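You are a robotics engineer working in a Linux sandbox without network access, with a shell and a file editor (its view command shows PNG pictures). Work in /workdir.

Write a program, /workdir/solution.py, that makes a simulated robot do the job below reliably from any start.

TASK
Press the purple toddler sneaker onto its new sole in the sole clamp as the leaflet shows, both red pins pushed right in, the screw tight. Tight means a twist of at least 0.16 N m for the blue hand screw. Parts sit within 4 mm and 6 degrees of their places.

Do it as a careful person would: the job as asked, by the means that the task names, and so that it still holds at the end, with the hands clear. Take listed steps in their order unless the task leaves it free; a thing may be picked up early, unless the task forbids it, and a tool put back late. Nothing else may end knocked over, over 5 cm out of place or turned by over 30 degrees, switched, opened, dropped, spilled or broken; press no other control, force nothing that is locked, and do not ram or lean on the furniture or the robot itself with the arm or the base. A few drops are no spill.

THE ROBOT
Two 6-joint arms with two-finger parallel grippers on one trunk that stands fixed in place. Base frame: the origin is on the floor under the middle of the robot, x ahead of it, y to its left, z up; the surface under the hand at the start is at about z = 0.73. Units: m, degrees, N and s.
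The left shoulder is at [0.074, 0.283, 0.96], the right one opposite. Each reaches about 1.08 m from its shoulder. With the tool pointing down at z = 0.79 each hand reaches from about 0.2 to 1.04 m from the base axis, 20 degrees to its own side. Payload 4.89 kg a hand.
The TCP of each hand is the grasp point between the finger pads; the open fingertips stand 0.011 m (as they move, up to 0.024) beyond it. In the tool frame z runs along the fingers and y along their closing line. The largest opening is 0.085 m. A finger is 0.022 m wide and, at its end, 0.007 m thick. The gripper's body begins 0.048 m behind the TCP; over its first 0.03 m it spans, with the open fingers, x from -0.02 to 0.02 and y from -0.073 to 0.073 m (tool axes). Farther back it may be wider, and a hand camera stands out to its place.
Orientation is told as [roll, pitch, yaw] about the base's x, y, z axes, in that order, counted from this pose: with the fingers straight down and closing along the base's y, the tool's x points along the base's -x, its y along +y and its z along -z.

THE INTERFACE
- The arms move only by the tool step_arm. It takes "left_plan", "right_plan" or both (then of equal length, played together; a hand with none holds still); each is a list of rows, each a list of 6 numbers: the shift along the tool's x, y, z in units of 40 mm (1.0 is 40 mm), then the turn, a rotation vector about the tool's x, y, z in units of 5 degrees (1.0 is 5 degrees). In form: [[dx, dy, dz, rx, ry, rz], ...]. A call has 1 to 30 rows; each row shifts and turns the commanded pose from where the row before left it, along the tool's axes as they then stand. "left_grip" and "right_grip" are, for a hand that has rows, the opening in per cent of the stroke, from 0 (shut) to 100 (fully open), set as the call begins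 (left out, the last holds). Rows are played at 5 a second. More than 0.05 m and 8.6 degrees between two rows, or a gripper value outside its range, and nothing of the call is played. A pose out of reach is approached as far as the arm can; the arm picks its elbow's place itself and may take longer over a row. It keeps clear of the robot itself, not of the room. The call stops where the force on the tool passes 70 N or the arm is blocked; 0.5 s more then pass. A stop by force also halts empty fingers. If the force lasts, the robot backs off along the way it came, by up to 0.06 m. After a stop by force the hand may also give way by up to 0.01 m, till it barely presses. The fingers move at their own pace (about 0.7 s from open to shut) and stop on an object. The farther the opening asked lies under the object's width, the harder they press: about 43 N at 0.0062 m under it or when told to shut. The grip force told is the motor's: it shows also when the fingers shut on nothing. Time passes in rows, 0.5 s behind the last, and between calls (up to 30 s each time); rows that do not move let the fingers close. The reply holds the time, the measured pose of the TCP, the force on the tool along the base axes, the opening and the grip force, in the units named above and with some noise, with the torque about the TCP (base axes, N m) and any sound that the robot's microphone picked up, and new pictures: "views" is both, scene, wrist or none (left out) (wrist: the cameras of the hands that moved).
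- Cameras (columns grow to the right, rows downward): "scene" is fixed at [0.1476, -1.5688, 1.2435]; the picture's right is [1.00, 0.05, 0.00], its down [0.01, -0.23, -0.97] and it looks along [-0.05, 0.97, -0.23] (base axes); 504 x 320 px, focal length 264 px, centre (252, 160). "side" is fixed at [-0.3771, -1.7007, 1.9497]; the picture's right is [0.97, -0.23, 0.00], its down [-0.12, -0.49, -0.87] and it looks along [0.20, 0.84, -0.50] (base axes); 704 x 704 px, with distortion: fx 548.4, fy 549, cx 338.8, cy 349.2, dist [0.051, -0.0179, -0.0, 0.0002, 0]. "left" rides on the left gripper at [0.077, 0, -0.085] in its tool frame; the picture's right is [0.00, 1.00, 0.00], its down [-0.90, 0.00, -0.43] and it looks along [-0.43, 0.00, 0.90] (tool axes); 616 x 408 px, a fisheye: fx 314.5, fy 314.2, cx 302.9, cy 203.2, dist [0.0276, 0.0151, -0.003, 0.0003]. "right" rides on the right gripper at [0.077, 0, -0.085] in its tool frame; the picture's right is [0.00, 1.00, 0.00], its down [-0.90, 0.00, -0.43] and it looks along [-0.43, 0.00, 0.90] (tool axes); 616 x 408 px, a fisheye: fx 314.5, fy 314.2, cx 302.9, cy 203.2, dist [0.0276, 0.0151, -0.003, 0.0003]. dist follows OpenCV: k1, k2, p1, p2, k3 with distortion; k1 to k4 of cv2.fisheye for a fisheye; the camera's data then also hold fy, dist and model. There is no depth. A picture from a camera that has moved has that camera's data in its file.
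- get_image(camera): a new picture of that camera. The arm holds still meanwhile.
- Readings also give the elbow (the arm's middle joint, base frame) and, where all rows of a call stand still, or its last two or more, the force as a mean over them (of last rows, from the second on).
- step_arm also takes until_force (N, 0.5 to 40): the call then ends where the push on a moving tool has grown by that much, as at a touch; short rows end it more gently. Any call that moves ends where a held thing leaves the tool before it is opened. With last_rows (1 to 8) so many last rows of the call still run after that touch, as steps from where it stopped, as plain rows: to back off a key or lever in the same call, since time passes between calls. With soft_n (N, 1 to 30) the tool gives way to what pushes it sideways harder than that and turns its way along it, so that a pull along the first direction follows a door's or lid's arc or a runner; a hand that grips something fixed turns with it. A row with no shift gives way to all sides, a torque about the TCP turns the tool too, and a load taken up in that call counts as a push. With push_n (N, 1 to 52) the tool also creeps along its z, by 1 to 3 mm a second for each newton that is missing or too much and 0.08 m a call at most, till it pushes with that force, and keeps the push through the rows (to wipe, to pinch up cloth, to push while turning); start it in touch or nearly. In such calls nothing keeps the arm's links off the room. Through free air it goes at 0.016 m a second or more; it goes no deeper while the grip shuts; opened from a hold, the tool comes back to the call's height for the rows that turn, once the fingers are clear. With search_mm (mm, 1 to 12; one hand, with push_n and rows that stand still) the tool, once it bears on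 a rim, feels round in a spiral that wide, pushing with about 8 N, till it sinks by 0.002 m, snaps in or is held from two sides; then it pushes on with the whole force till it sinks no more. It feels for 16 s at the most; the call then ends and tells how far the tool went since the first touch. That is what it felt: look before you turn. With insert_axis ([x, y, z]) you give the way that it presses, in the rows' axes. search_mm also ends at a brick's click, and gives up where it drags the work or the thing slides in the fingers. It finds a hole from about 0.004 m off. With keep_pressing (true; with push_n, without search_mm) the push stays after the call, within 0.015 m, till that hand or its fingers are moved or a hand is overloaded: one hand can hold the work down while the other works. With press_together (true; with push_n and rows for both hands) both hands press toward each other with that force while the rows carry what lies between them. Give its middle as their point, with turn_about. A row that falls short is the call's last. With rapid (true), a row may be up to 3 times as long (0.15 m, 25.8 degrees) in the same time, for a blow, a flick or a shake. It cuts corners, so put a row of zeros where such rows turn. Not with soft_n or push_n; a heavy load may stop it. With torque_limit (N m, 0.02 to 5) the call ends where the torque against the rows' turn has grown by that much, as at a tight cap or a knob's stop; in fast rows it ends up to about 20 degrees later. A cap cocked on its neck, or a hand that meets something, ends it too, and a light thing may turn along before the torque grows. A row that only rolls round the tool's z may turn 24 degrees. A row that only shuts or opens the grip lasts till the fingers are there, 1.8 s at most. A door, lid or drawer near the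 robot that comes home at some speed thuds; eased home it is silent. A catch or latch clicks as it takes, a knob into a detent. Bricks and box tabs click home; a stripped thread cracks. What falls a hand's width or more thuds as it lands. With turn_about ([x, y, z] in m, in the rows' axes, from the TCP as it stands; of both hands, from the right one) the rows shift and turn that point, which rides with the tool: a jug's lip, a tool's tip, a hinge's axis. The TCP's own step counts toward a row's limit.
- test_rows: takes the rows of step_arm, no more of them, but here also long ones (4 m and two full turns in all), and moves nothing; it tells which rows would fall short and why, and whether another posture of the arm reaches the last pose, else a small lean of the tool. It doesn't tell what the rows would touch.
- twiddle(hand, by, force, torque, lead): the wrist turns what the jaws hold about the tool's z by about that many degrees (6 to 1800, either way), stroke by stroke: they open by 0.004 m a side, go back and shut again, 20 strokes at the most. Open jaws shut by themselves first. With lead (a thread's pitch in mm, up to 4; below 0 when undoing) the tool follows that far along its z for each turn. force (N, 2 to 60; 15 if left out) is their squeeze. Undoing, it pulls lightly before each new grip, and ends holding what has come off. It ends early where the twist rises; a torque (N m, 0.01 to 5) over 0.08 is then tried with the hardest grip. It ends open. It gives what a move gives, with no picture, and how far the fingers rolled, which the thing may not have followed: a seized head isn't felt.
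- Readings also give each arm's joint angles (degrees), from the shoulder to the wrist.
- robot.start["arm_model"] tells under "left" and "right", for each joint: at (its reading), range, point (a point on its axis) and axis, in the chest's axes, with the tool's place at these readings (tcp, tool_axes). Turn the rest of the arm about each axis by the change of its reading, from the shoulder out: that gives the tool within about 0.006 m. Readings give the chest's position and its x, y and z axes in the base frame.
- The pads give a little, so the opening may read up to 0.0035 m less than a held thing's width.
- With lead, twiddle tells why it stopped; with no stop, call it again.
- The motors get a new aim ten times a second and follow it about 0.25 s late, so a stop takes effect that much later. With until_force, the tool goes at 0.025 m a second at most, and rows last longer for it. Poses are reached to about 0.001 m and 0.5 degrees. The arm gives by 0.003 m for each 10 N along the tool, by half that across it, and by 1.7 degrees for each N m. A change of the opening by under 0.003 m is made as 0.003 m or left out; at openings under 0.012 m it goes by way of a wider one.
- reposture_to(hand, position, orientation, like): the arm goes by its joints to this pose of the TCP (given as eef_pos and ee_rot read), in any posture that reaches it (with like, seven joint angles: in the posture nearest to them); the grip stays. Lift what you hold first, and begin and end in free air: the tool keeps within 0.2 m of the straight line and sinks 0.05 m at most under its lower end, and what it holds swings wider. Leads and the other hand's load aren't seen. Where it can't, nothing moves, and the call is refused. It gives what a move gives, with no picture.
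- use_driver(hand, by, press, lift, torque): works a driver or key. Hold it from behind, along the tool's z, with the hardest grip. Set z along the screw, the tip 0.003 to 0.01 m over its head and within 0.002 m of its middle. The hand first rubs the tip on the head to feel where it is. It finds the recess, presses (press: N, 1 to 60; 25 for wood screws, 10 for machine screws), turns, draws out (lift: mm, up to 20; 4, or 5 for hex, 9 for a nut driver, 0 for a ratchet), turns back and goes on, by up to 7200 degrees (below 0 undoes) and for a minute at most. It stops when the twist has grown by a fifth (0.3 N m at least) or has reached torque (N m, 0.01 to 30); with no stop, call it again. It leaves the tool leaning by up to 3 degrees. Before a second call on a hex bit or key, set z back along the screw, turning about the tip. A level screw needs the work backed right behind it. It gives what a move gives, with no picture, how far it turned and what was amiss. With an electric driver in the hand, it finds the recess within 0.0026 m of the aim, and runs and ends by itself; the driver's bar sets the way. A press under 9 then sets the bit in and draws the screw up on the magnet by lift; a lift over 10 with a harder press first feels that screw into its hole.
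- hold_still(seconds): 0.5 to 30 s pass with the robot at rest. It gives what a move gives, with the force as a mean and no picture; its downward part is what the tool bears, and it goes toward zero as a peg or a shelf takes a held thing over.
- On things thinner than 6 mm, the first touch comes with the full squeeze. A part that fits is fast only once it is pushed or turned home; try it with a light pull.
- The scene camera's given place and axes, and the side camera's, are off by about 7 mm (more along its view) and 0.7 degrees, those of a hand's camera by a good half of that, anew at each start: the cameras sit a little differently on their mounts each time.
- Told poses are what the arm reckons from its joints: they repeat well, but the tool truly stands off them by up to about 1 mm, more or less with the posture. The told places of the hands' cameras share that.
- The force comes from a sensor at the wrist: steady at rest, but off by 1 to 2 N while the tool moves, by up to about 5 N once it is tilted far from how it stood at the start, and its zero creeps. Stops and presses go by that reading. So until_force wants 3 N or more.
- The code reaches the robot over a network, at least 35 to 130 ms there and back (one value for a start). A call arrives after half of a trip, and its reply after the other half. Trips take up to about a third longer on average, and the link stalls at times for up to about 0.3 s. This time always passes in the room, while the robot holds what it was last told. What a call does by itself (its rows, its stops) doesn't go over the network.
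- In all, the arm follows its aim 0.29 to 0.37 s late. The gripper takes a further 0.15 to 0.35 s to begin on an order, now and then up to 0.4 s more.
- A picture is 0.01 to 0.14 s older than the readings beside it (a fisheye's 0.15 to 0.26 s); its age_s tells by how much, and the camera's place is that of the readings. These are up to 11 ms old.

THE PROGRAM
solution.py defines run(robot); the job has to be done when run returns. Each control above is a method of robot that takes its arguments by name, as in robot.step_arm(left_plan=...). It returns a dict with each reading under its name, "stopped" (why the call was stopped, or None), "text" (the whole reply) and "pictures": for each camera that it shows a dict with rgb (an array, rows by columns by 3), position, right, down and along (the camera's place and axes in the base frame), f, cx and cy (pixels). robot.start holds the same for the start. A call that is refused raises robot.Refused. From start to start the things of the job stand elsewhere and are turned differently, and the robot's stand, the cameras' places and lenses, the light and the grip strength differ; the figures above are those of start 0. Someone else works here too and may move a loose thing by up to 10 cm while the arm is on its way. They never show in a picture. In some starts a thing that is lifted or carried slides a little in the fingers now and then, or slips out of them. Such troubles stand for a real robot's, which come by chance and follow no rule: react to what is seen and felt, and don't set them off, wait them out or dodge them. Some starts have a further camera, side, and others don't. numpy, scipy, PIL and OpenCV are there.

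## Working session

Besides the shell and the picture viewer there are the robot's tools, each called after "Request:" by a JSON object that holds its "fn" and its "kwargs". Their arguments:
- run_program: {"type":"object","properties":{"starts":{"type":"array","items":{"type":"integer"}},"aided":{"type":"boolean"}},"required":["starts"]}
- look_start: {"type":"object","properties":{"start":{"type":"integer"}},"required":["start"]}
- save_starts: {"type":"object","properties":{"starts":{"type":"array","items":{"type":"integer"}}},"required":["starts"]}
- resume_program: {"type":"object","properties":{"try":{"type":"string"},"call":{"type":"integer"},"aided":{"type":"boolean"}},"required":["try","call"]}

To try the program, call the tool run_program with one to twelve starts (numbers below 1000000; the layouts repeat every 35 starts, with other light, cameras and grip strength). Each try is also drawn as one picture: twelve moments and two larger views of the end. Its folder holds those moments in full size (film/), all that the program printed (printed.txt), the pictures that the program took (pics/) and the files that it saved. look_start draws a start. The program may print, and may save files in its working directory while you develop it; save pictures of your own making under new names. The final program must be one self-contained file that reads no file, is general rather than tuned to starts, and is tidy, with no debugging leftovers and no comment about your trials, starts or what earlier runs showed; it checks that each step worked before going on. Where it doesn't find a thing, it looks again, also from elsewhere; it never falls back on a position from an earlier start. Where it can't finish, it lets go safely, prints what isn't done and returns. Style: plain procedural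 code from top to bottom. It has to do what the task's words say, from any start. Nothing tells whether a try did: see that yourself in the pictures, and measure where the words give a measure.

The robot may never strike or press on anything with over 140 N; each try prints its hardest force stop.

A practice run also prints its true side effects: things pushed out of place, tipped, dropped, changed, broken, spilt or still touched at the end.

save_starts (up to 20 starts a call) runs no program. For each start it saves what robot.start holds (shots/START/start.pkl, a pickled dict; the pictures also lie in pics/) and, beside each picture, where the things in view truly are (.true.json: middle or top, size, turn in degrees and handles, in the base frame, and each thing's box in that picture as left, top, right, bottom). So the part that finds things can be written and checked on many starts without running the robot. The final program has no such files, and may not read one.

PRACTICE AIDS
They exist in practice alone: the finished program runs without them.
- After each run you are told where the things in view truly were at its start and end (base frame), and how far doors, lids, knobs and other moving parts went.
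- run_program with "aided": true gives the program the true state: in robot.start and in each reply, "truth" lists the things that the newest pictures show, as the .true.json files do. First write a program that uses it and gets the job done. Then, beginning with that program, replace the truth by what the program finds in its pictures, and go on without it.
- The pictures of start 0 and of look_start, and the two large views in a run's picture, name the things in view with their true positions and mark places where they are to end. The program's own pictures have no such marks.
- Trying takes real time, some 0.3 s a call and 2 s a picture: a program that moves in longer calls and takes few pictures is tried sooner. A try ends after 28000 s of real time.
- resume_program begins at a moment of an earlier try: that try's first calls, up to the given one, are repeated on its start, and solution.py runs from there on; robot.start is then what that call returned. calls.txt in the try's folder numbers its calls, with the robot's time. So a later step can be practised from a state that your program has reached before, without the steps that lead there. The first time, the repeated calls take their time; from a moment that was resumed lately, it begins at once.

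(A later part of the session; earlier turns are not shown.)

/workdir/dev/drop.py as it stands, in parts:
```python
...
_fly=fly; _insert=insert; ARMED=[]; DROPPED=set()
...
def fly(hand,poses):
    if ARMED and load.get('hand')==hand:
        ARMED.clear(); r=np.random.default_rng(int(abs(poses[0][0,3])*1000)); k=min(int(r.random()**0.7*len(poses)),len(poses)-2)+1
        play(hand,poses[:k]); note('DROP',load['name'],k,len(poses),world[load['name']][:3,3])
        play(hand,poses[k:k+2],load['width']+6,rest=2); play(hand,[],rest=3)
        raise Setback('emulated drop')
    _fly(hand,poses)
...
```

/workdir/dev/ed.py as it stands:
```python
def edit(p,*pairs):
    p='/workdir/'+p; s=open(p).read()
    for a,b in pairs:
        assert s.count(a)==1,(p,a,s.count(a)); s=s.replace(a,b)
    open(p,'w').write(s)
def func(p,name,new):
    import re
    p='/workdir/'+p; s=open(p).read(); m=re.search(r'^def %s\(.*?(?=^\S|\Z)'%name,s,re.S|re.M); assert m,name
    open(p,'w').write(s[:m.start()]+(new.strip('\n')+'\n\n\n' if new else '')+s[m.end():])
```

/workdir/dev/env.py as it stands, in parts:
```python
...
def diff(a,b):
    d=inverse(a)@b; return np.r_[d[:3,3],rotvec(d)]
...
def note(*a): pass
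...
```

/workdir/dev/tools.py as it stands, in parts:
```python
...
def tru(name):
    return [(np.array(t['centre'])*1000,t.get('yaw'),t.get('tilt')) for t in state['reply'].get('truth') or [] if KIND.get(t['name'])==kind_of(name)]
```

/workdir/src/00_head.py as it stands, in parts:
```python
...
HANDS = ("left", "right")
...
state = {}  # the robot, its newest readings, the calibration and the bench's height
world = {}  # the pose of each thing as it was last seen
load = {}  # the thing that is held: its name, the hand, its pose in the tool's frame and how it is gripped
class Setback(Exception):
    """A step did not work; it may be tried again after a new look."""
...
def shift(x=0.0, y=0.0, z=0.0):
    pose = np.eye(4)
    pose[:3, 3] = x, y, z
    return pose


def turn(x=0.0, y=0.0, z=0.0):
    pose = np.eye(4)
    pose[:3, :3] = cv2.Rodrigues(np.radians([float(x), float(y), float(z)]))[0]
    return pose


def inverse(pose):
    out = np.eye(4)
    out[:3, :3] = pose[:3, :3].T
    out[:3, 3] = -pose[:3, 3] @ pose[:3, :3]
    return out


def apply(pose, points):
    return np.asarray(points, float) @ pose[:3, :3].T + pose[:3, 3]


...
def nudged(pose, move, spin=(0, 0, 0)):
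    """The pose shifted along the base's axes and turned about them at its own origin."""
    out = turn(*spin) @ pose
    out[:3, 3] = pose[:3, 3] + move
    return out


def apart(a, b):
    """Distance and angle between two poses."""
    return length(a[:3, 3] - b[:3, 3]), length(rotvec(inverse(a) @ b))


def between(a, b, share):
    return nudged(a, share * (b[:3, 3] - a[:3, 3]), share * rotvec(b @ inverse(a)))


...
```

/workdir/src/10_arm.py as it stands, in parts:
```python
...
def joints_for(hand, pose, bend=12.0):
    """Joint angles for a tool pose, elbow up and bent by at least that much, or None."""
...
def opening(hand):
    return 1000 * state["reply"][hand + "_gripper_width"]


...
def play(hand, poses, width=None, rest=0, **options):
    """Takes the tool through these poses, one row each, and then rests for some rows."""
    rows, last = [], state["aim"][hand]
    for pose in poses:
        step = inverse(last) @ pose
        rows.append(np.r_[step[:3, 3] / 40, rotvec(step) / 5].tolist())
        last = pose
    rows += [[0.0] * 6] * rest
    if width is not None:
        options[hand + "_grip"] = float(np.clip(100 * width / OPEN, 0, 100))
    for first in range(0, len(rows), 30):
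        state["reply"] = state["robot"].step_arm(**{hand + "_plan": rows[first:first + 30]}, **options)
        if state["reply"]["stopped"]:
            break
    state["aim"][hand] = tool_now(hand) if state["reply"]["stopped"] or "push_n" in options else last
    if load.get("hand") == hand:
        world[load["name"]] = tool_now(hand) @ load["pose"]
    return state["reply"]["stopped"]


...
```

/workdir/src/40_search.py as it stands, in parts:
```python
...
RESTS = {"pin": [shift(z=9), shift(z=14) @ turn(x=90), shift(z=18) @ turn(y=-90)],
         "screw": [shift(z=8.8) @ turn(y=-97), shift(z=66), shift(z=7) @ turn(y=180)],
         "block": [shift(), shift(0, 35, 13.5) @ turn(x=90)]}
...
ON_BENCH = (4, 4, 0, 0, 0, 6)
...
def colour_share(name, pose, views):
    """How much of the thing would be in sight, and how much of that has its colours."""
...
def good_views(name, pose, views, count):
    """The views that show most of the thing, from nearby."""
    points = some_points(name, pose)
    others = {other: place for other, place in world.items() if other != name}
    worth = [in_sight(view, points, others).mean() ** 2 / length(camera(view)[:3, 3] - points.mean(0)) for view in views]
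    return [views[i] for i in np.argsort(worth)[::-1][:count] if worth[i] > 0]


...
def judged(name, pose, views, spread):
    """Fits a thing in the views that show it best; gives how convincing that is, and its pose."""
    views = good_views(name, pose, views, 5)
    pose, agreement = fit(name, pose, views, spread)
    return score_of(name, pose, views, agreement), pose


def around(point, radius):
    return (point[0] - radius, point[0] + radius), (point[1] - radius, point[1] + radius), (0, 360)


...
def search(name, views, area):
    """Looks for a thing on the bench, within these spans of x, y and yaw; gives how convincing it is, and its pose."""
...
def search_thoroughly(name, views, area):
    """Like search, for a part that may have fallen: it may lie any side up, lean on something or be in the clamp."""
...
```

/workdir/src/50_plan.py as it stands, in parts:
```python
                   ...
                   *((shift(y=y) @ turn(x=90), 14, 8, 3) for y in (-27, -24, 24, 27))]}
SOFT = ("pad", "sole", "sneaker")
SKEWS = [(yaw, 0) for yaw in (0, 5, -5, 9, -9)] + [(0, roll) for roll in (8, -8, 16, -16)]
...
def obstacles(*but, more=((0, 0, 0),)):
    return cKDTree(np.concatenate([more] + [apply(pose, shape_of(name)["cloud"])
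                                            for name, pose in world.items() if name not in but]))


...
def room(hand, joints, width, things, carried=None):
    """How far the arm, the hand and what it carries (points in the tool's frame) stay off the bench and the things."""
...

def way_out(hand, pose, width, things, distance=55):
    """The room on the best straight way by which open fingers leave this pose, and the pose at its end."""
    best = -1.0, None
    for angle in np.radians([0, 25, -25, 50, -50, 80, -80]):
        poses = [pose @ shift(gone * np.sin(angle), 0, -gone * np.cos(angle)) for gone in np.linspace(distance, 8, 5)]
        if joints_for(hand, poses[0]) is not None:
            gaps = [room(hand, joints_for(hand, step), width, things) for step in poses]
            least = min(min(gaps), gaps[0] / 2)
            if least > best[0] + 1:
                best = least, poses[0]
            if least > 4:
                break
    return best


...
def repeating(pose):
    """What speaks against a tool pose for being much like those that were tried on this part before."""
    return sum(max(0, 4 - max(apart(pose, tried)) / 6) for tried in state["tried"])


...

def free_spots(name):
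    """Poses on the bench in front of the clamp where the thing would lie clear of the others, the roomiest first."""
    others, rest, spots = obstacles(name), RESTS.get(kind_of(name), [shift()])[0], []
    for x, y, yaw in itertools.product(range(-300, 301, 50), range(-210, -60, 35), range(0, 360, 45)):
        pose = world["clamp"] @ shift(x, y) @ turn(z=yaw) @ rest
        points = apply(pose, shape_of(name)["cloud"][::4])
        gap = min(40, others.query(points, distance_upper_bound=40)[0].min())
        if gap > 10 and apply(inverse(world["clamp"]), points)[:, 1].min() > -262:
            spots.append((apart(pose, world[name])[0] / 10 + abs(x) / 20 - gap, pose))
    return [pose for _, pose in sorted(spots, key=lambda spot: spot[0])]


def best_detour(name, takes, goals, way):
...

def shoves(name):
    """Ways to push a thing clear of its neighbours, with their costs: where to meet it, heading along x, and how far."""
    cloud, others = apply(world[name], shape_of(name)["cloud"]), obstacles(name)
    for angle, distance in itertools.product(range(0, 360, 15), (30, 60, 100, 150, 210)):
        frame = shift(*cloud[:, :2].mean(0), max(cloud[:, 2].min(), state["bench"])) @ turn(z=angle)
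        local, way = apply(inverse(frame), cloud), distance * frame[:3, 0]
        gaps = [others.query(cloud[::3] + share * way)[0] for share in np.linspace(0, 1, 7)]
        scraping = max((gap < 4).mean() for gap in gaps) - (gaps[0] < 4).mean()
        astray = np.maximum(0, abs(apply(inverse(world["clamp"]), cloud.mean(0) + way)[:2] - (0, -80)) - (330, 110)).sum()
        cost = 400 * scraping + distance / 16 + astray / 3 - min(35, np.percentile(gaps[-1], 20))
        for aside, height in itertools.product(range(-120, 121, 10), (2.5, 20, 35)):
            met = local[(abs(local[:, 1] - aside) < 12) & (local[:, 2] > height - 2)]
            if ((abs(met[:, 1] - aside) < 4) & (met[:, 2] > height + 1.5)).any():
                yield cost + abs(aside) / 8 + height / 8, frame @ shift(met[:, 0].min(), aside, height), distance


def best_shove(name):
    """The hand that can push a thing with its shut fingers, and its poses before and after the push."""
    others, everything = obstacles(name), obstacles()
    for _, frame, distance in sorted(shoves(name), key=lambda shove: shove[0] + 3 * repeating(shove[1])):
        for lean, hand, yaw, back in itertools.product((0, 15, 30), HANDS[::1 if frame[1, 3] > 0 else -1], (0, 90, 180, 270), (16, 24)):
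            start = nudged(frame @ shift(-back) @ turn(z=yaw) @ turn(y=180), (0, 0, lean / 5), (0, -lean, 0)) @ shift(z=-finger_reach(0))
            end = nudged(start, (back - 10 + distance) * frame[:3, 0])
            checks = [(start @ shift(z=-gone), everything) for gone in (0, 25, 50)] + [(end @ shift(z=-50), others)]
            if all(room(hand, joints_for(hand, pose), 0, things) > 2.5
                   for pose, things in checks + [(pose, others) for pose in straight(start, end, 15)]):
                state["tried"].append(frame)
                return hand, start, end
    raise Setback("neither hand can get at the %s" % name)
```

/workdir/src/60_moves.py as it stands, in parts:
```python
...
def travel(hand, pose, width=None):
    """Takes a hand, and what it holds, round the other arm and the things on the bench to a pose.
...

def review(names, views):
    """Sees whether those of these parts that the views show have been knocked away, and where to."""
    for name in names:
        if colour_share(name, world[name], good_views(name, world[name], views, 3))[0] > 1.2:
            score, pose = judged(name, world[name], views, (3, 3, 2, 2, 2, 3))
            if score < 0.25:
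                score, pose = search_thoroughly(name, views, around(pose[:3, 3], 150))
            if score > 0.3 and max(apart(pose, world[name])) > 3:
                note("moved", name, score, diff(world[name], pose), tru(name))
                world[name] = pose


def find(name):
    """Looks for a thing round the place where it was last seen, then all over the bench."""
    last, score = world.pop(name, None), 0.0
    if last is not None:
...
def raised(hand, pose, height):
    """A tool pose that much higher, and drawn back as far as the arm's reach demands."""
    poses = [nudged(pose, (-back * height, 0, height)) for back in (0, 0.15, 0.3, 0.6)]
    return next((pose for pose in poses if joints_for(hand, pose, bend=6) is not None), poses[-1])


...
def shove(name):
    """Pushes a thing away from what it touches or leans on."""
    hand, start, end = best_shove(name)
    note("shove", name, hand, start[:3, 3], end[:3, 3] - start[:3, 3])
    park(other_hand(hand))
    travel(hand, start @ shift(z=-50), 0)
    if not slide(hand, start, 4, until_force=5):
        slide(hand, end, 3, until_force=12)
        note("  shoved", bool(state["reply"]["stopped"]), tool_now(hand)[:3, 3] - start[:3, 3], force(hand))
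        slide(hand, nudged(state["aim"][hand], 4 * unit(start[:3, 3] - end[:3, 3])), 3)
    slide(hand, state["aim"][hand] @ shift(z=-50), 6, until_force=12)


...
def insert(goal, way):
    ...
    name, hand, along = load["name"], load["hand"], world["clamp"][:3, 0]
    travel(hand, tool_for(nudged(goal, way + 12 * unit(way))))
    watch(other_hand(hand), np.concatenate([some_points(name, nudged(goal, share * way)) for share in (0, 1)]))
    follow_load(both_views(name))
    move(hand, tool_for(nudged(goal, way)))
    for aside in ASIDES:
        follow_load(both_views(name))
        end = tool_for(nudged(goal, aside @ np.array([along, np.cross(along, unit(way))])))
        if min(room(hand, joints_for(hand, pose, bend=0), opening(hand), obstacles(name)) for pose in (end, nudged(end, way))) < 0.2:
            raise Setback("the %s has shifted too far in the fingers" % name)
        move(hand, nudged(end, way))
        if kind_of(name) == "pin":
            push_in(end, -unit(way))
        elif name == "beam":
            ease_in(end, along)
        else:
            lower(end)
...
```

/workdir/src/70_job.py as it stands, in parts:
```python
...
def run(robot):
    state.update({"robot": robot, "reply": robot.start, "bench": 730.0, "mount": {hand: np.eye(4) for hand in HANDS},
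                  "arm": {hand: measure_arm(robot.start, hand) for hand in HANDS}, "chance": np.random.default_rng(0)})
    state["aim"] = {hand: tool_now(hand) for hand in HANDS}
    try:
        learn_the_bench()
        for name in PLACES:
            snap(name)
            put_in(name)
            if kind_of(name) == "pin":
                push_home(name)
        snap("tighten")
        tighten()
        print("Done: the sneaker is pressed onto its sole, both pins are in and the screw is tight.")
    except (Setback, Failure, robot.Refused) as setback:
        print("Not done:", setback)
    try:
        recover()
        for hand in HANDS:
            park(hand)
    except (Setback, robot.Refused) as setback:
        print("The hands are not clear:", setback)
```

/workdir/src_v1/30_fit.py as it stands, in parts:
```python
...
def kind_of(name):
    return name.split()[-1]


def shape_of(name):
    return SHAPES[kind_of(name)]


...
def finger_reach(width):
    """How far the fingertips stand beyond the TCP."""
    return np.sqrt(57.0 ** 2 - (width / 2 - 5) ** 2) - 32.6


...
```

View /workdir/v/a.png

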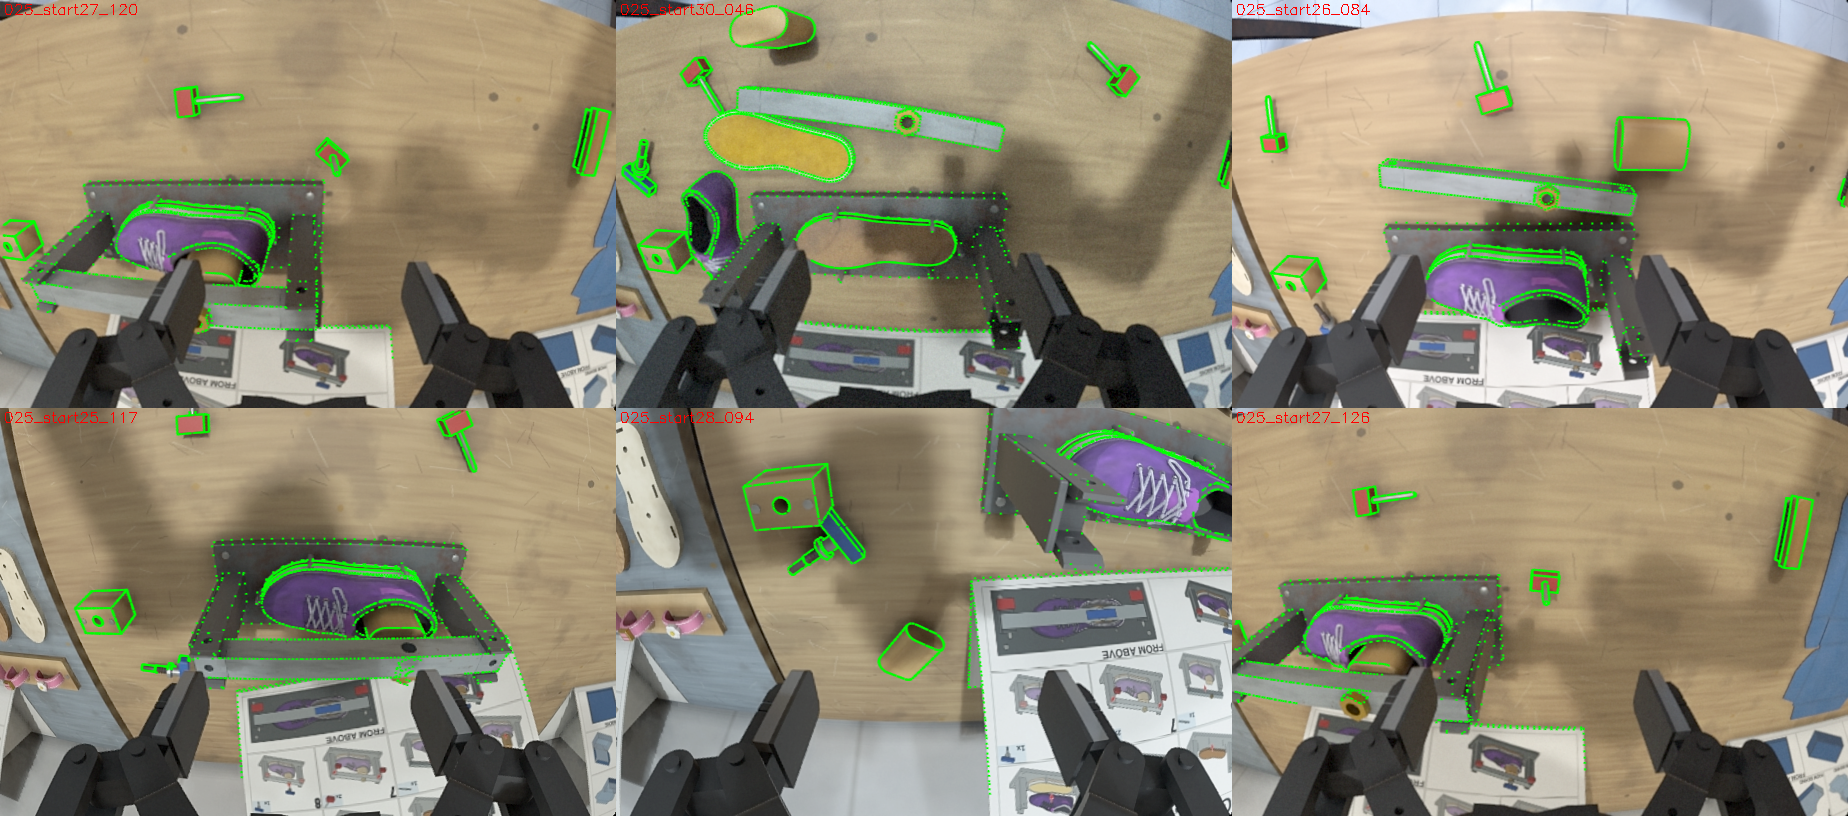

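```bash
cd /workdir && cat > /tmp/e.py <<'E'
exec(open('dev/ed.py').read())
func('src/50_plan.py','free_spots','''def free_spots(name):
    """Poses on the bench in front of the clamp where the thing would lie clear of the others, the roomiest first."""
    others, rest, spots = obstacles(name), RESTS.get(kind_of(name), [shift()])[0], []
    for x, y, yaw in itertools.product(range(-300, 301, 50), range(-210, -60, 35), range(0, 360, 45)):
        pose = world["clamp"] @ shift(x, y) @ turn(z=yaw) @ rest
        points = apply(pose, shape_of(name)["cloud"][::4])
        gap = min(40, others.query(points, distance_upper_bound=40)[0].min())
        if gap > 10 and apply(inverse(world["clamp"]), points)[:, 1].min() > -262:
            spots.append((apart(pose, world[name])[0] / 10 + abs(x) / 20 + abs(y + 130) / 10 - gap, pose))
    sides = [shift(), *FLIPS.get(kind_of(name), [])]
    return [pose @ side for _, pose in sorted(spots, key=lambda spot: spot[0]) for side in sides]
''')
edit('src/50_plan.py',('SOFT = (','''# The turns after which a thing looks the same with another side up.
FLIPS = {"pin": [turn(x=180)], "screw": [turn(z=180)], "block": [shift(z=70) @ turn(x=180)]}
SOFT = ('''))
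func('src/50_plan.py','shoves','''def shoves(name):
    """Ways to push a thing clear of its neighbours, with their costs: where to meet it, heading along x, and how far."""
    cloud, others = apply(world[name], shape_of(name)["cloud"]), obstacles(name)
    for angle in range(0, 360, 15):
        frame = shift(*cloud[:, :2].mean(0), max(cloud[:, 2].min(), state["bench"])) @ turn(z=angle)
        local, costs = apply(inverse(frame), cloud), []
        touches = [others.count_neighbors(cKDTree(cloud[::2] + gone * frame[:3, 0]), 3) for gone in range(0, 211, 10)]
        for distance in (0, 30, 60, 100, 150, 210):
            moved = cloud[::3] + distance * frame[:3, 0]
            astray = np.maximum(0, abs(apply(inverse(world["clamp"]), moved.mean(0))[:2] - (0, -80)) - (330, 110)).sum()
            costs.append((distance / 16 + astray / 3 + np.sqrt(max(touches[:distance // 10 + 1]) - touches[0])
                          - min(35, np.percentile(others.query(moved)[0], 20)), distance))
        cost, distance = min(costs[1:])
        for aside, height in itertools.product(range(-120, 121, 10), (2.5, 20, 35) if cost < costs[0][0] + 8 else ()):
            met = local[(abs(local[:, 1] - aside) < 12) & (local[:, 2] > height - 2)]
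            if ((abs(met[:, 1] - aside) < 4) & (met[:, 2] > height + 1.5)).any():
                yield cost + abs(aside) / 8 + height / 8, frame @ shift(met[:, 0].min(), aside, height), distance
''')
func('src/50_plan.py','best_shove','''def best_shove(name):
    """The hand that can push a thing with its shut fingers, and its poses before and after the push."""
    others, everything = obstacles(name), obstacles()
    for _, frame, distance in sorted(shoves(name), key=lambda shove: shove[0] + 3 * repeating(shove[1]))[:150]:
        for lean, yaw, back in itertools.product(range(0, 61, 15), (0, 90, 180, 270), (16, 26, 42)):
            hand, tips = HANDS[int(frame[1, 3] < 0)], frame @ shift(-back) @ turn(z=yaw) @ turn(y=180)
            start = nudged(tips, (0, 0, lean / 6), (0, -lean, 0)) @ shift(z=-finger_reach(0))
            end = nudged(start, (back - 10 + distance) * frame[:3, 0])
            checks = [(raised(hand, start, height), everything) for height in (0, 20, 45)] + [(raised(hand, end, 45), others)]
            if all(room(hand, joints_for(hand, pose), 0, things) > 2.5
                   for pose, things in itertools.chain(checks, ((between(start, end, i / 8), others) for i in range(9)))):
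                state["tried"].append(frame)
                return hand, start, end
    raise Setback("neither hand can get at the %s" % name)
''')
import re
s=open('src/60_moves.py').read(); m=re.search(r'def raised\(.*?\n\n\n',s,re.S); open('src/60_moves.py','w').write(s.replace(m.group(0),''))
edit('src/50_plan.py',('def way_out(',m.group(0)+'def way_out('))
edit('src/60_moves.py',('travel(hand, start @ shift(z=-50), 0)','travel(hand, raised(hand, start, 45), 0)'),
('state["aim"][hand] @ shift(z=-50), 6','raised(hand, state["aim"][hand], 45), 6'),
('''        if min(room(hand, joints_for(hand, pose, bend=0), opening(hand), obstacles(name)) for pose in (end, nudged(end, way))) < 0.2:''',
'''        if min(room(hand, joints_for(hand, nudged(end, share * way), bend=0), load["width"], obstacles(name)) for share in (0.7, 1)) <= 0:'''))
func('src/60_moves.py','review','''def review(names, views):
    """Sees whether those of these parts that the views show have been knocked away, and where to."""
    def well_seen(pose):
        return colour_share(name, pose, good_views(name, pose, views, 3))[0] > 1.5

    for name in names:
        if well_seen(world[name]):
            stay = judged(name, world[name], views, (0.7, 0.7, 0.5, 0, 0, 0.3))[0]
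            score, pose = judged(name, world[name], views, ON_BENCH)
            if max(stay, score) < 0.25:
                score, pose = search_thoroughly(name, views, around(pose[:3, 3], 150))
            if score > max(0.3, 1.3 * stay) and well_seen(pose):
                note("moved", name, stay, score, diff(world[name], pose), tru(name))
                world[name] = pose
''')
edit('src/10_arm.py',('''        state["reply"] = state["robot"].step_arm(**{hand + "_plan": rows[first:first + 30]}, **options)
''','''        try:
            state["reply"] = state["robot"].step_arm(**{hand + "_plan": rows[first:first + 30]}, **options)
        except state["robot"].Refused as refusal:
            raise Setback(str(refusal)) from refusal
'''))
edit('src/70_job.py',('(Setback, Failure, robot.Refused)','(Setback, Failure)'),('(Setback, robot.Refused)','Setback'))
edit('dev/drop.py',("play(hand,poses[:k]); note","_fly(hand,poses[:k]); note"))
E
python /tmp/e.py; python dev/tplan.py 0 025_start27_120 025_start30_046 025_start25_117 025_start28_094 11_056 24_046 6_114| cut -c1-220
```

```text
021_start11_056 sneaker 66 0 drag 3+1s ('right', ([771.99, -32.12, 755.86]), ([ 785.12, -145.76,  757.6 ]), ([ 0.26,  0.  , -0.97]), ([  0., 226.,   0.]))
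021_start24_046 sole 137 0 drag 0+0s ('right', ([777.45,  22.85, 758.88]), ([775.07, -71.28, 759.38]), ([ 0.26,  0.  , -0.97]), ([  0., 216.,   0.]))
021_start6_114 first pin 90 127 drag 10+2s ('right', ([ 801.57, -165.23,  744.74]), ([ 806.58, -148.97,  777.18]), ([ 0.5 , -0.  , -0.87]), ([-25.46, -25.46,   0.  ]))
025_start25_117 beam 90 949 direct 1+0s 
025_start27_120 first pin 0 206 drag 1+0s ('left', ([778.19, 128.01, 748.26]), ([767.5 ,  87.69, 757.24]), ([ 0., -0., -1.]), ([11.91, 44.43,  0.  ]))
025_start28_094 block 90 0 drag 0+4s ('right', ([1123.69, -246.04,  743.3 ]), ([1101.47, -279.65,  774.62]), ([ 0.71,  0.  , -0.71]), ([-25.46,  25.46,   0.  ]))
025_start30_046 sole 0 0 drag 3+0s ('right', ([ 753.42, -125.74,  731.09]), ([780.46, -24.12, 758.07]), ([-0., -0., -1.]), ([ -55.9 , -208.64,    0.  ]))
```

```bash
cd /workdir && ls && wc -l src/*.py dev/*.py && cat build.sh && cat src/00_head.py src/05_shapes.py
```

```text
build.sh
dev
finds
k.sh
mont.py
n.sh
pics
runs
shots
solution.py
src
src_v1
start0
v
    93 src/00_head.py
   139 src/05_shapes.py
   112 src/10_arm.py
    90 src/20_camera.py
   168 src/30_fit.py
   177 src/40_search.py
   296 src/50_plan.py
   376 src/60_moves.py
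   200 src/70_job.py
    43 dev/ba0.py
    66 dev/base0.py
    28 dev/cover.py
    13 dev/drop.py
     9 dev/ed.py
   100 dev/env.py
    21 dev/finds.py
    17 dev/flip.py
    10 dev/kin0.py
     7 dev/lf.py
    10 dev/m.py
    22 dev/m2.py
    23 dev/md.py
    27 dev/mf.py
     3 dev/pics.py
    13 dev/plan_all.py
     8 dev/r1.py
    44 dev/refine.py
    11 dev/see.py
    15 dev/tfind.py
    34 dev/tools.py
    21 dev/tplan.py
    61 dev/util.py
     9 dev/zoom.py
  2266 total
cat /workdir/src/*.py /workdir/dev/tools.py /workdir/dev/${1:-m}.py > /workdir/solution.py
"""Presses the sneaker onto its sole: pad, sole, sneaker, block, beam, two pins, hand screw.

Lengths are in millimetres and angles in degrees; a pose is a 4 x 4 matrix in the base frame.
"""
import itertools

import cv2
import numpy as np
from scipy.interpolate import CubicSpline
from scipy.optimize import least_squares
from scipy.spatial import cKDTree
from scipy.spatial.transform import Rotation

HANDS = ("left", "right")
SIDE = {"left": 1.0, "right": -1.0}
OPEN = 85.0
GAPS = (12.0, 6.0)  # how much wider than a thing the fingers open: as a rule, and where room is short

state = {}  # the robot, its newest readings, the calibration and the bench's height
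world = {}  # the pose of each thing as it was last seen
load = {}  # the thing that is held: its name, the hand, its pose in the tool's frame and how it is gripped


class Setback(Exception):
    """A step did not work; it may be tried again after a new look."""


class Failure(Exception):
    """A step did not work though it was tried again and again."""


# ---------------------------------------------------------------- poses

def shift(x=0.0, y=0.0, z=0.0):
    pose = np.eye(4)
    pose[:3, 3] = x, y, z
    return pose


def turn(x=0.0, y=0.0, z=0.0):
    pose = np.eye(4)
    pose[:3, :3] = cv2.Rodrigues(np.radians([float(x), float(y), float(z)]))[0]
    return pose


def inverse(pose):
    out = np.eye(4)
    out[:3, :3] = pose[:3, :3].T
    out[:3, 3] = -pose[:3, 3] @ pose[:3, :3]
    return out


def apply(pose, points):
    return np.asarray(points, float) @ pose[:3, :3].T + pose[:3, 3]


def rotvec(pose):
    return Rotation.from_matrix(pose[:3, :3]).as_rotvec(degrees=True)


def length(vectors):
    return np.linalg.norm(vectors, axis=-1)


def unit(vectors):
    return vectors / (length(vectors)[..., None] + 1e-12)


def best_of(options):
    return max(options, key=lambda option: option[0])


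def nudged(pose, move, spin=(0, 0, 0)):
    """The pose shifted along the base's axes and turned about them at its own origin."""
    out = turn(*spin) @ pose
    out[:3, 3] = pose[:3, 3] + move
    return out


def apart(a, b):
    """Distance and angle between two poses."""
    return length(a[:3, 3] - b[:3, 3]), length(rotvec(inverse(a) @ b))


def between(a, b, share):
    return nudged(a, share * (b[:3, 3] - a[:3, 3]), share * rotvec(b @ inverse(a)))


def pointing_down(x, y, z, yaw=0.0, lean=0.0):
    """A tool pose whose fingers point down, then lean away from the robot."""
    return shift(x, y, z) @ turn(y=-lean) @ turn(z=yaw) @ turn(y=180)


# ---------------------------------------------------------------- the shapes of things

def loft(rings, colour="grey", hollow=False):
    """A closed body through rings of points: its triangles, and points along its edges and on its skin.

    A hollow body is a mark on another one: it has edges but hides nothing.
    """
    rings = np.array(rings, float)
    grid = np.concatenate([0 * rings[:1] + rings[0].mean(0), rings, 0 * rings[:1] + rings[-1].mean(0)])
    a, b, c, d = grid[:-1], np.roll(grid, -1, 1)[:-1], np.roll(grid, -1, 1)[1:], grid[1:]
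    area = np.cross(c - a, d - b) / 2
    normal = unit(area) * np.sign((area * a).sum())
    start, end, one, other = (np.concatenate([around, along]).reshape(-1, 3) for around, along in (
        (a[1:], a[1:-1]), (b[1:], d[1:-1]), (normal[:-1], np.roll(normal, 1, 1)[1:-1]), (normal[1:], normal[1:-1])))
    gone = np.r_[0, np.cumsum(length(end - start))]
    share, edge = np.modf(np.interp(np.arange(0.7, gone[-1] - 0.1, 1.5), gone, np.arange(len(gone))))
    edge = edge.astype(int)
    covered = np.cumsum(length(area))
    face = np.searchsorted(covered, np.arange(0, 0 if hollow else covered[-1], max(12, covered[-1] / 6000)))
    s, t = np.random.default_rng(0).random((2, len(face), 1))
    a, b, c, d, normal = (part.reshape(-1, 3) for part in (a, b, c, d, normal))
    triangles = np.concatenate([np.stack([a, b, c], 1), np.stack([a, c, d], 1)])
    solid = (length(np.cross(triangles[:, 1] - triangles[:, 0], triangles[:, 2] - triangles[:, 0])) > 0.01) & (not hollow)
    return {"triangles": triangles[solid], "edge": start[edge] + share[:, None] * (end - start)[edge],
            "along": unit(end - start)[edge], "sides": np.stack([one, other], 1)[edge],
            "skin": (1 - t) * (a[face] + s * (b - a)[face]) + t * (d[face] + s * (c - d)[face]),
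            "normal": normal[face], "colour": np.array([colour] * len(face), str)}


def prism(outline, low, high, colour="grey", pose=np.eye(4), hollow=False):
    return loft([apply(pose, [(x, y, z) for x, y in outline]) for z in (low, high)], colour, hollow)


def box(x, y, z, colour="grey"):
    return prism([(x[0], y[0]), (x[1], y[0]), (x[1], y[1]), (x[0], y[1])], *z, colour)


def circle(radius, x=0.0, y=0.0, count=16):
    angles = np.linspace(0, 2 * np.pi, count, endpoint=False)
    return np.c_[x + radius * np.cos(angles), y + radius * np.sin(angles)]


def turned(profile, colour="grey", pose=np.eye(4)):
    return loft([apply(pose, [(x, y, z) for x, y in circle(radius, count=12)]) for z, radius in profile], colour)


def mark(outline, z, pose=np.eye(4)):
    return prism(outline, z, z + 0.02, pose=pose, hollow=True)


def joined(*bodies):
    shape = {key: np.concatenate([body[key] for body in bodies]) for key in bodies[0]}
    points = np.concatenate([shape["edge"], shape["skin"]])
    shape["cloud"] = points[np.unique(np.round(points / 4), axis=0, return_index=True)[1]]
    return shape


def loop(corners, count):
    """Points of the smooth closed curve through these corners, and the way it runs at each."""
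    corners = np.array(corners + corners[:1])
    curve = CubicSpline(np.r_[0, np.cumsum(length(np.diff(corners, axis=0)))], corners, bc_type="periodic")
    steps = np.linspace(0, curve.x[-1], count, endpoint=False)
    return curve(steps), unit(curve(steps, 1))


def footprint(inset=0.0):
    """The outline that pad and sole share, toe along x."""
    points, along = loop(FOOTPRINT, 72)
    return points + inset * along[:, ::-1] * [1, -1]


def sole_body():
    body = prism(footprint(), 0.3, 9.8, "yellow")
    body["colour"][body["normal"][:, 2] < -0.9] = "grey"
    return body


def sneaker_body():
    rings = []
    for x, middle, half, arch, top in SNEAKER:
        side = [(half * np.cos(angle), arch * np.sin(angle)) for angle in np.linspace(0, np.arcsin(min(top / arch, 0.99)), 7)]
        rings.append([(x, middle + y, z) for y, z in side] + [(x, middle - y, z) for y, z in side[::-1]])
    body = loft(rings, "purple")
    body["colour"][(body["skin"][:, 0] < -5) & (body["normal"][:, 2] > 0.5)] = "grey"
    body["colour"][(cKDTree(footprint()).query(body["skin"][:, :2])[0] > 7) & (body["normal"][:, 2] < -0.9)] = "pale"
    return body


def sneaker_collar():
    points, along = loop(COLLAR, 30)
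    out = unit(np.cross(along, (0, 0, 1)))
    rings = points[:, None] + circle(2.2, count=8) @ np.stack([out, np.cross(out, along)], 1)
    return loft([*rings, rings[0]])


def clamp_post(end):
    x = (109.7 * end, 131.1 * end)
    cheek = [(12.6, 124.5), (18, 124.5), (18, 146.2), (19.5, 151.6), (15.8, 153.2), (12.6, 145.4)]
    return [box(x, (-18, 18), (16, 124.5)), box((131.7 * end, 136.1 * end), (-17.7, 17.7), (16, 139.7)),
            *(prism([(y * side, z) for y, z in cheek], *x, pose=turn(z=90) @ turn(x=90)) for side in (-1, 1)),
            *(mark(circle(3.5), 18, shift(120.6 * end, 0, 135.5) @ turn(x=90 * side)) for side in (-1, 1))]


FOOTPRINT = [(-89.2, 0), (-86, 12), (-78, 21), (-66, 25.5), (-50, 25.2), (-30, 23.5), (-12, 22.6), (0, 25), (18, 30.5),
             (40, 33.7), (60, 30.5), (78.6, 20.4), (88.4, 4), (82, -11), (69, -22), (54.4, -29.2), (36, -32.2), (14, -31),
             (-5.6, -28.2), (-25.6, -27), (-48, -25.8), (-65, -25), (-78.3, -21), (-86.2, -11.8)]
SNEAKER = [(-87.5, 0, 4, 30, 30), (-84, -0.3, 14.5, 57, 50.7), (-78, -0.3, 21, 73, 51.3), (-70, 0, 24.5, 83, 48.5),
           (-60, 0, 25, 92, 43.5), (-45, -1, 25, 94, 40.5), (-30, -2.3, 25, 91, 42.8), (-15, -3.5, 24.7, 76, 49.7),
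           (0, -2.6, 26.2, 66, 56.5), (15, -1.5, 30, 52, 50), (30, -0.4, 32, 47, 45.5), (45, 0.2, 32, 37, 35.5),
           (60, 1, 29, 33, 32), (72, 2, 22.7, 30, 30), (80, 2.8, 16.5, 25, 25), (85, 3.8, 9.5, 20, 20),
           (88, 3.6, 2, 12, 12)]
COLLAR = [(-82.9, 1.2, 53.8), (-78.2, 10.8, 52.9), (-62.8, 18.4, 45.8), (-44.2, 19.7, 41.4), (-28, 17.3, 45.3),
          (-10, 11, 52.8), (-0.5, -1.7, 52.8), (-9.2, -16.5, 52), (-28.4, -21.7, 45.7), (-45, -21, 41),
          (-62.8, -18.8, 46.2), (-78.2, -10.8, 53.7)]
SCREW = [(-65.3, 4.5), (-44.5, 4.5), (-44.5, 5.4), (-24.3, 5.4), (-24.3, 11), (-19.3, 11), (-19.3, 7.2), (-7, 7.2)]
PEGS = [(-63, 30), (-63, -29), (37, 38), (37, -37), (-93, 0), (93, 4)]
STADIUM = [(x + 12.6 * np.sign(x), y) for x, y in circle(13.4, count=48)[1::2]]
SHAPES = {
    "clamp": joined(box((-141.7, 141.7), (-51.7, 51.7), (1, 15.4)), *clamp_post(1), *clamp_post(-1),
                    mark(footprint(1.1), 16.7), mark(footprint(-1.5), 16.7),
                    *(turned([(16, 2.5), (39, 2.5), (44, 1.2)], pose=shift(*peg)) for peg in PEGS)),
    "stand": joined(box((-29.7, 29.7), (-19.7, 19.7), (0, 43.5), "wood"), mark(circle(7.25), 43.5)),
    "leaflet": joined(prism([(-96, 0), (-94, 0), (40, 265), (38, 265)], -210, 210, pose=turn(z=90) @ turn(x=90)),
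                      box((-210, 210), (-94, 96), (0, 2))),
    "brush": joined(box((-42, 42), (-13, 13), (11, 21), "wood"), box((-38, 38), (-11, 11), (0, 11))),
    "pad": joined(prism(footprint(0.1), 0.7, 9.9, "tan")),
    "sole": joined(sole_body(), mark(footprint(3.2), 9.8)),
    "sneaker": joined(sneaker_body(), sneaker_collar()),
    "block": joined(prism(STADIUM, 1.2, 68.8, "wood")),
    "beam": joined(box((-131, 131), (-12, 12), (0.4, 21.9)),
                   prism(circle(12.4, count=6), 22, 31, "yellow", shift(-41) @ turn(z=30)), mark(circle(6, -41), 31),
                   *(mark(circle(3.6), 12, shift(120.3 * end, 0, 11) @ turn(x=90 * side))
                     for end in (-1, 1) for side in (-1, 1))),
    "pin": joined(box((-17.7, -0.3), (-13.5, 13.5), (-8.2, 8.2), "red"),
                  turned([(0, 2.9), (42.3, 2.9), (46.8, 1.8)], pose=turn(y=90))),
    "screw": joined(box((-6.7, 6.7), (-27.2, 27.2), (-6.8, 6.8), "blue"), turned(SCREW)),
}
```

```bash
cd /workdir && cat src/10_arm.py src/20_camera.py
```

```text
# ---------------------------------------------------------------- the arms

def measure_arm(start, hand):
    """Base point and link lengths of an arm, from the robot's own model."""
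    model = start["arm_model"][hand]
    point, axis = 1000 * np.array(model["point"]), np.array(model["axis"])
    return {"base": point[0] + 1000 * np.array(start["chest position"]),
            "upper": length(np.cross(point[3] - point[1], axis[1])),
            "fore": length(np.cross(point[4] - point[3], axis[1])),
            "offset": (point[5] - point[0]) @ axis[1],
            "wrist": abs((point[6] - point[5]) @ axis[5]),
            "tool": abs((1000 * np.array(model["tcp"]) - point[5]) @ axis[6])}


def joints_for(hand, pose, bend=12.0):
    """Joint angles for a tool pose, elbow up and bent by at least that much, or None."""
    arm, sign = state["arm"][hand], -SIDE[hand]
    wrist = pose[:3, 3] - arm["tool"] * pose[:3, 2] - arm["base"]
    radius = np.hypot(wrist[0], wrist[1])
    if radius < 330:
        return None
    pan = np.arctan2(wrist[1], wrist[0]) - np.arcsin(arm["offset"] / radius)
    ahead, left = np.array([np.cos(pan), np.sin(pan), 0]), np.array([-np.sin(pan), np.cos(pan), 0])
    link = unit(np.array([0, 0, pose[:3, 2] @ ahead]) - pose[2, 2] * ahead)
    end = wrist - arm["wrist"] * link
    cosine = ((end @ ahead) ** 2 + end[2] ** 2 - arm["upper"] ** 2 - arm["fore"] ** 2) / (2 * arm["upper"] * arm["fore"])
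    if abs(cosine) > 1:
        return None
    elbow = np.arccos(cosine)
    lift = np.arctan2(end @ ahead, end[2]) - np.arctan2(arm["fore"] * np.sin(elbow), arm["upper"] + arm["fore"] * cosine)
    joints = np.degrees([sign * pan, lift, elbow, lift + elbow + np.arctan2(link[2], link @ ahead),
                         np.arccos(np.clip(sign * pose[:3, 2] @ left, -1, 1)),
                         sign * np.arctan2(link @ pose[:3, 1], -link @ pose[:3, 0])])
    inside = (joints > [-60, -40, bend, 10, 28, -174]) & (joints < [70, 105, 150, 255, 152, 174])
    return joints if inside.all() else None


def links_at(hand, joints):
    """The tool's pose, and the elbow and the three wrist joints as points."""
    arm, sign = state["arm"][hand], -SIDE[hand]
    elbow = shift(*arm["base"]) @ turn(z=sign * joints[0]) @ turn(y=joints[1]) @ shift(z=arm["upper"])
    first = elbow @ turn(y=joints[2]) @ shift(z=arm["fore"])
    second = first @ shift(y=arm["offset"]) @ turn(y=-joints[3])
    third = second @ shift(x=arm["wrist"]) @ turn(x=sign * (90 - joints[4]))
    tool = third @ turn(y=180) @ turn(z=sign * joints[5]) @ shift(z=arm["tool"])
    return tool, np.array([pose[:3, 3] for pose in (elbow, first, second, third)])


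def other_hand(hand):
    return HANDS[1 - HANDS.index(hand)]


def joints_now(hand):
    return np.delete(state["reply"][hand + "_joint angles"], 2)


def tool_now(hand):
    pose = shift(*1000 * np.array(state["reply"][hand + "_eef_pos"]))
    pose[:3, :3] = Rotation.from_euler("xyz", state["reply"][hand + "_ee_rot"], degrees=True).as_matrix()
    return pose @ turn(y=180)


def opening(hand):
    return 1000 * state["reply"][hand + "_gripper_width"]


def force(hand):
    reply = state["reply"]
    return np.array(reply.get(hand + "_mean force", reply[hand + "_ft_force"]))


def play(hand, poses, width=None, rest=0, **options):
    """Takes the tool through these poses, one row each, and then rests for some rows."""
    rows, last = [], state["aim"][hand]
    for pose in poses:
        step = inverse(last) @ pose
        rows.append(np.r_[step[:3, 3] / 40, rotvec(step) / 5].tolist())
        last = pose
    rows += [[0.0] * 6] * rest
    if width is not None:
        options[hand + "_grip"] = float(np.clip(100 * width / OPEN, 0, 100))
    for first in range(0, len(rows), 30):
        try:
            state["reply"] = state["robot"].step_arm(**{hand + "_plan": rows[first:first + 30]}, **options)
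        except state["robot"].Refused as refusal:
            raise Setback(str(refusal)) from refusal
        if state["reply"]["stopped"]:
            break
    state["aim"][hand] = tool_now(hand) if state["reply"]["stopped"] or "push_n" in options else last
    if load.get("hand") == hand:
        world[load["name"]] = tool_now(hand) @ load["pose"]
    return state["reply"]["stopped"]


def straight(a, b, pace):
    """Poses on the straight way from a to b, at most that many millimetres apart."""
    distance, angle = apart(a, b)
    count = int(max(distance / pace, angle / min(pace, 7.0))) + 1
    return [between(a, b, (i + 1) / count) for i in range(count)]


def swing(hand, start, goal, pace):
    """Poses on the way between two sets of joint angles, with a soft start and end."""
    dense = [links_at(hand, joints)[0] for joints in np.linspace(start, goal, int(abs(goal - start).max() * 4) + 9)]
    steps = np.array([apart(a, b) for a, b in zip(dense, dense[1:])])
    gone = np.r_[0, np.cumsum(np.maximum(steps[:, 0] / pace, steps[:, 1] / 7.5))]
    count = int(gone[-1]) + 3
    speed = np.minimum(1, np.minimum(np.arange(1, count + 1), np.arange(count, 0, -1)) / 3)
    marks = np.searchsorted(gone, gone[-1] * np.cumsum(speed) / speed.sum() - 1e-9)
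    return [dense[i] for i in marks]


# ---------------------------------------------------------------- the hand cameras

def make_view(hand, picture):
    """A picture with where its camera and the hands stood."""
    told = shift(*1000 * np.array(picture["position"]))
    told[:3, :3] = Rotation.from_matrix(np.array([picture[k] for k in ("right", "down", "along")]).T).as_matrix()
    return {"hand": hand, "told": told, "tools": {one: (tool_now(one), opening(one)) for one in HANDS}, "rgb": picture["rgb"],
            "smooth": cv2.GaussianBlur(picture["rgb"].astype(np.float32), (0, 0), 0.7),
            "focal": np.array([picture["f"], picture.get("fy", picture["f"])]),
            "centre": np.array([picture["cx"], picture["cy"]]), "dist": np.array(picture["dist"])[:4]}


def camera(view):
    return view["told"] @ state["mount"][view["hand"]]


def lens_scale(view, angle):
    return np.polyval([*view["dist"][::-1], 1.0], angle * angle)


def project(view, points):
    """Pixels at which points of the base frame appear."""
    local = apply(inverse(camera(view)), points)
    radius = np.hypot(local[..., 0], local[..., 1]) + 1e-9
    angle = np.arctan2(radius, local[..., 2])
    return view["centre"] + view["focal"] * local[..., :2] * (angle * lens_scale(view, angle) / radius)[..., None]


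def rays(view, pixels):
    """Directions, in the camera's axes, in which pixels look."""
    flat = (pixels - view["centre"]) / view["focal"]
    angle = radius = length(flat)
    for _ in range(8):
        angle = radius / lens_scale(view, angle)
    return np.concatenate([unit(flat) * np.sin(angle)[..., None], np.cos(angle)[..., None]], axis=-1)


def sample(image, pixels):
    """The image at a two-dimensional array of pixels."""
    return cv2.remap(image, pixels.astype(np.float32), None, cv2.INTER_LINEAR, borderMode=cv2.BORDER_REPLICATE)


def match_features(views):
    """Pairs of rays that seem to meet: the indices of the two views and a direction in each."""
    finder, matcher = cv2.SIFT_create(nfeatures=1500, contrastThreshold=0.01), cv2.BFMatcher()
    found, pairs = [], []
    for view in views:
        free = cv2.erode(free_pixels(view), np.ones((15, 15), np.uint8))
        points, looks = finder.detectAndCompute(cv2.cvtColor(view["rgb"], cv2.COLOR_RGB2GRAY), free)
        found.append((rays(view, np.array([point.pt for point in points]).reshape(-1, 2) - 0.25), looks))
    for i, j in itertools.combinations(range(len(views)), 2):
        if min(len(found[i][0]), len(found[j][0])) > 1:
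            pairs += [(i, j, found[i][0][best.queryIdx], found[j][0][best.trainIdx])
                      for best, other in matcher.knnMatch(found[i][1], found[j][1], k=2)
                      if best.distance < 0.75 * other.distance]
    return [np.array(column) for column in zip(*pairs)]


def cross_rays(cameras, pairs):
    """By how many pixels each pair of rays misses, and where they come nearest."""
    first, second = cameras[pairs[0]], cameras[pairs[1]]
    a, b = np.einsum("nij,nj->ni", first[:, :3, :3], pairs[2]), np.einsum("nij,nj->ni", second[:, :3, :3], pairs[3])
    base, normal = second[:, :3, 3] - first[:, :3, 3], np.cross(a, b)
    miss = 300 * (normal * base).sum(1) / (np.hypot(length(np.cross(base, a)), length(np.cross(base, b))) + 1e-9)
    depth = (np.cross(base, b) * normal).sum(1) / ((normal * normal).sum(1) + 1e-12)
    return miss, first[:, :3, 3] + a * depth[:, None]


def mounted(errors, views):
    for hand, error in zip(HANDS, errors.reshape(2, 6)):
        state["mount"][hand] = shift(*error[:3]) @ turn(*error[3:] / 5)
    return np.array([camera(view) for view in views])


def calibrate(views):
    """Finds how the cameras sit on their mounts, and the height of the bench, from what several views share."""
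    pairs, errors = match_features(views), np.zeros(12)
    for limit in (20, 6, 1.5):
        miss, points = cross_rays(mounted(errors, views), pairs)
        good = (abs(miss) < limit) & (abs(points[:, 2] - state["bench"] - 100) < 170)
        if good.sum() < 100:
            raise Setback("the cameras could not be calibrated")
        kept = [column[good] for column in pairs]
        errors = least_squares(lambda e: np.r_[cross_rays(mounted(e, views), kept)[0], e / 20], errors,
                               loss="cauchy", f_scale=limit / 4).x
    heights = cross_rays(mounted(errors, views), kept)[1][:, 2]
    for band in (12, 5, 2.5, 1.5, 1.5):
        state["bench"] = float(np.median(heights[abs(heights - state["bench"]) < band]))
```

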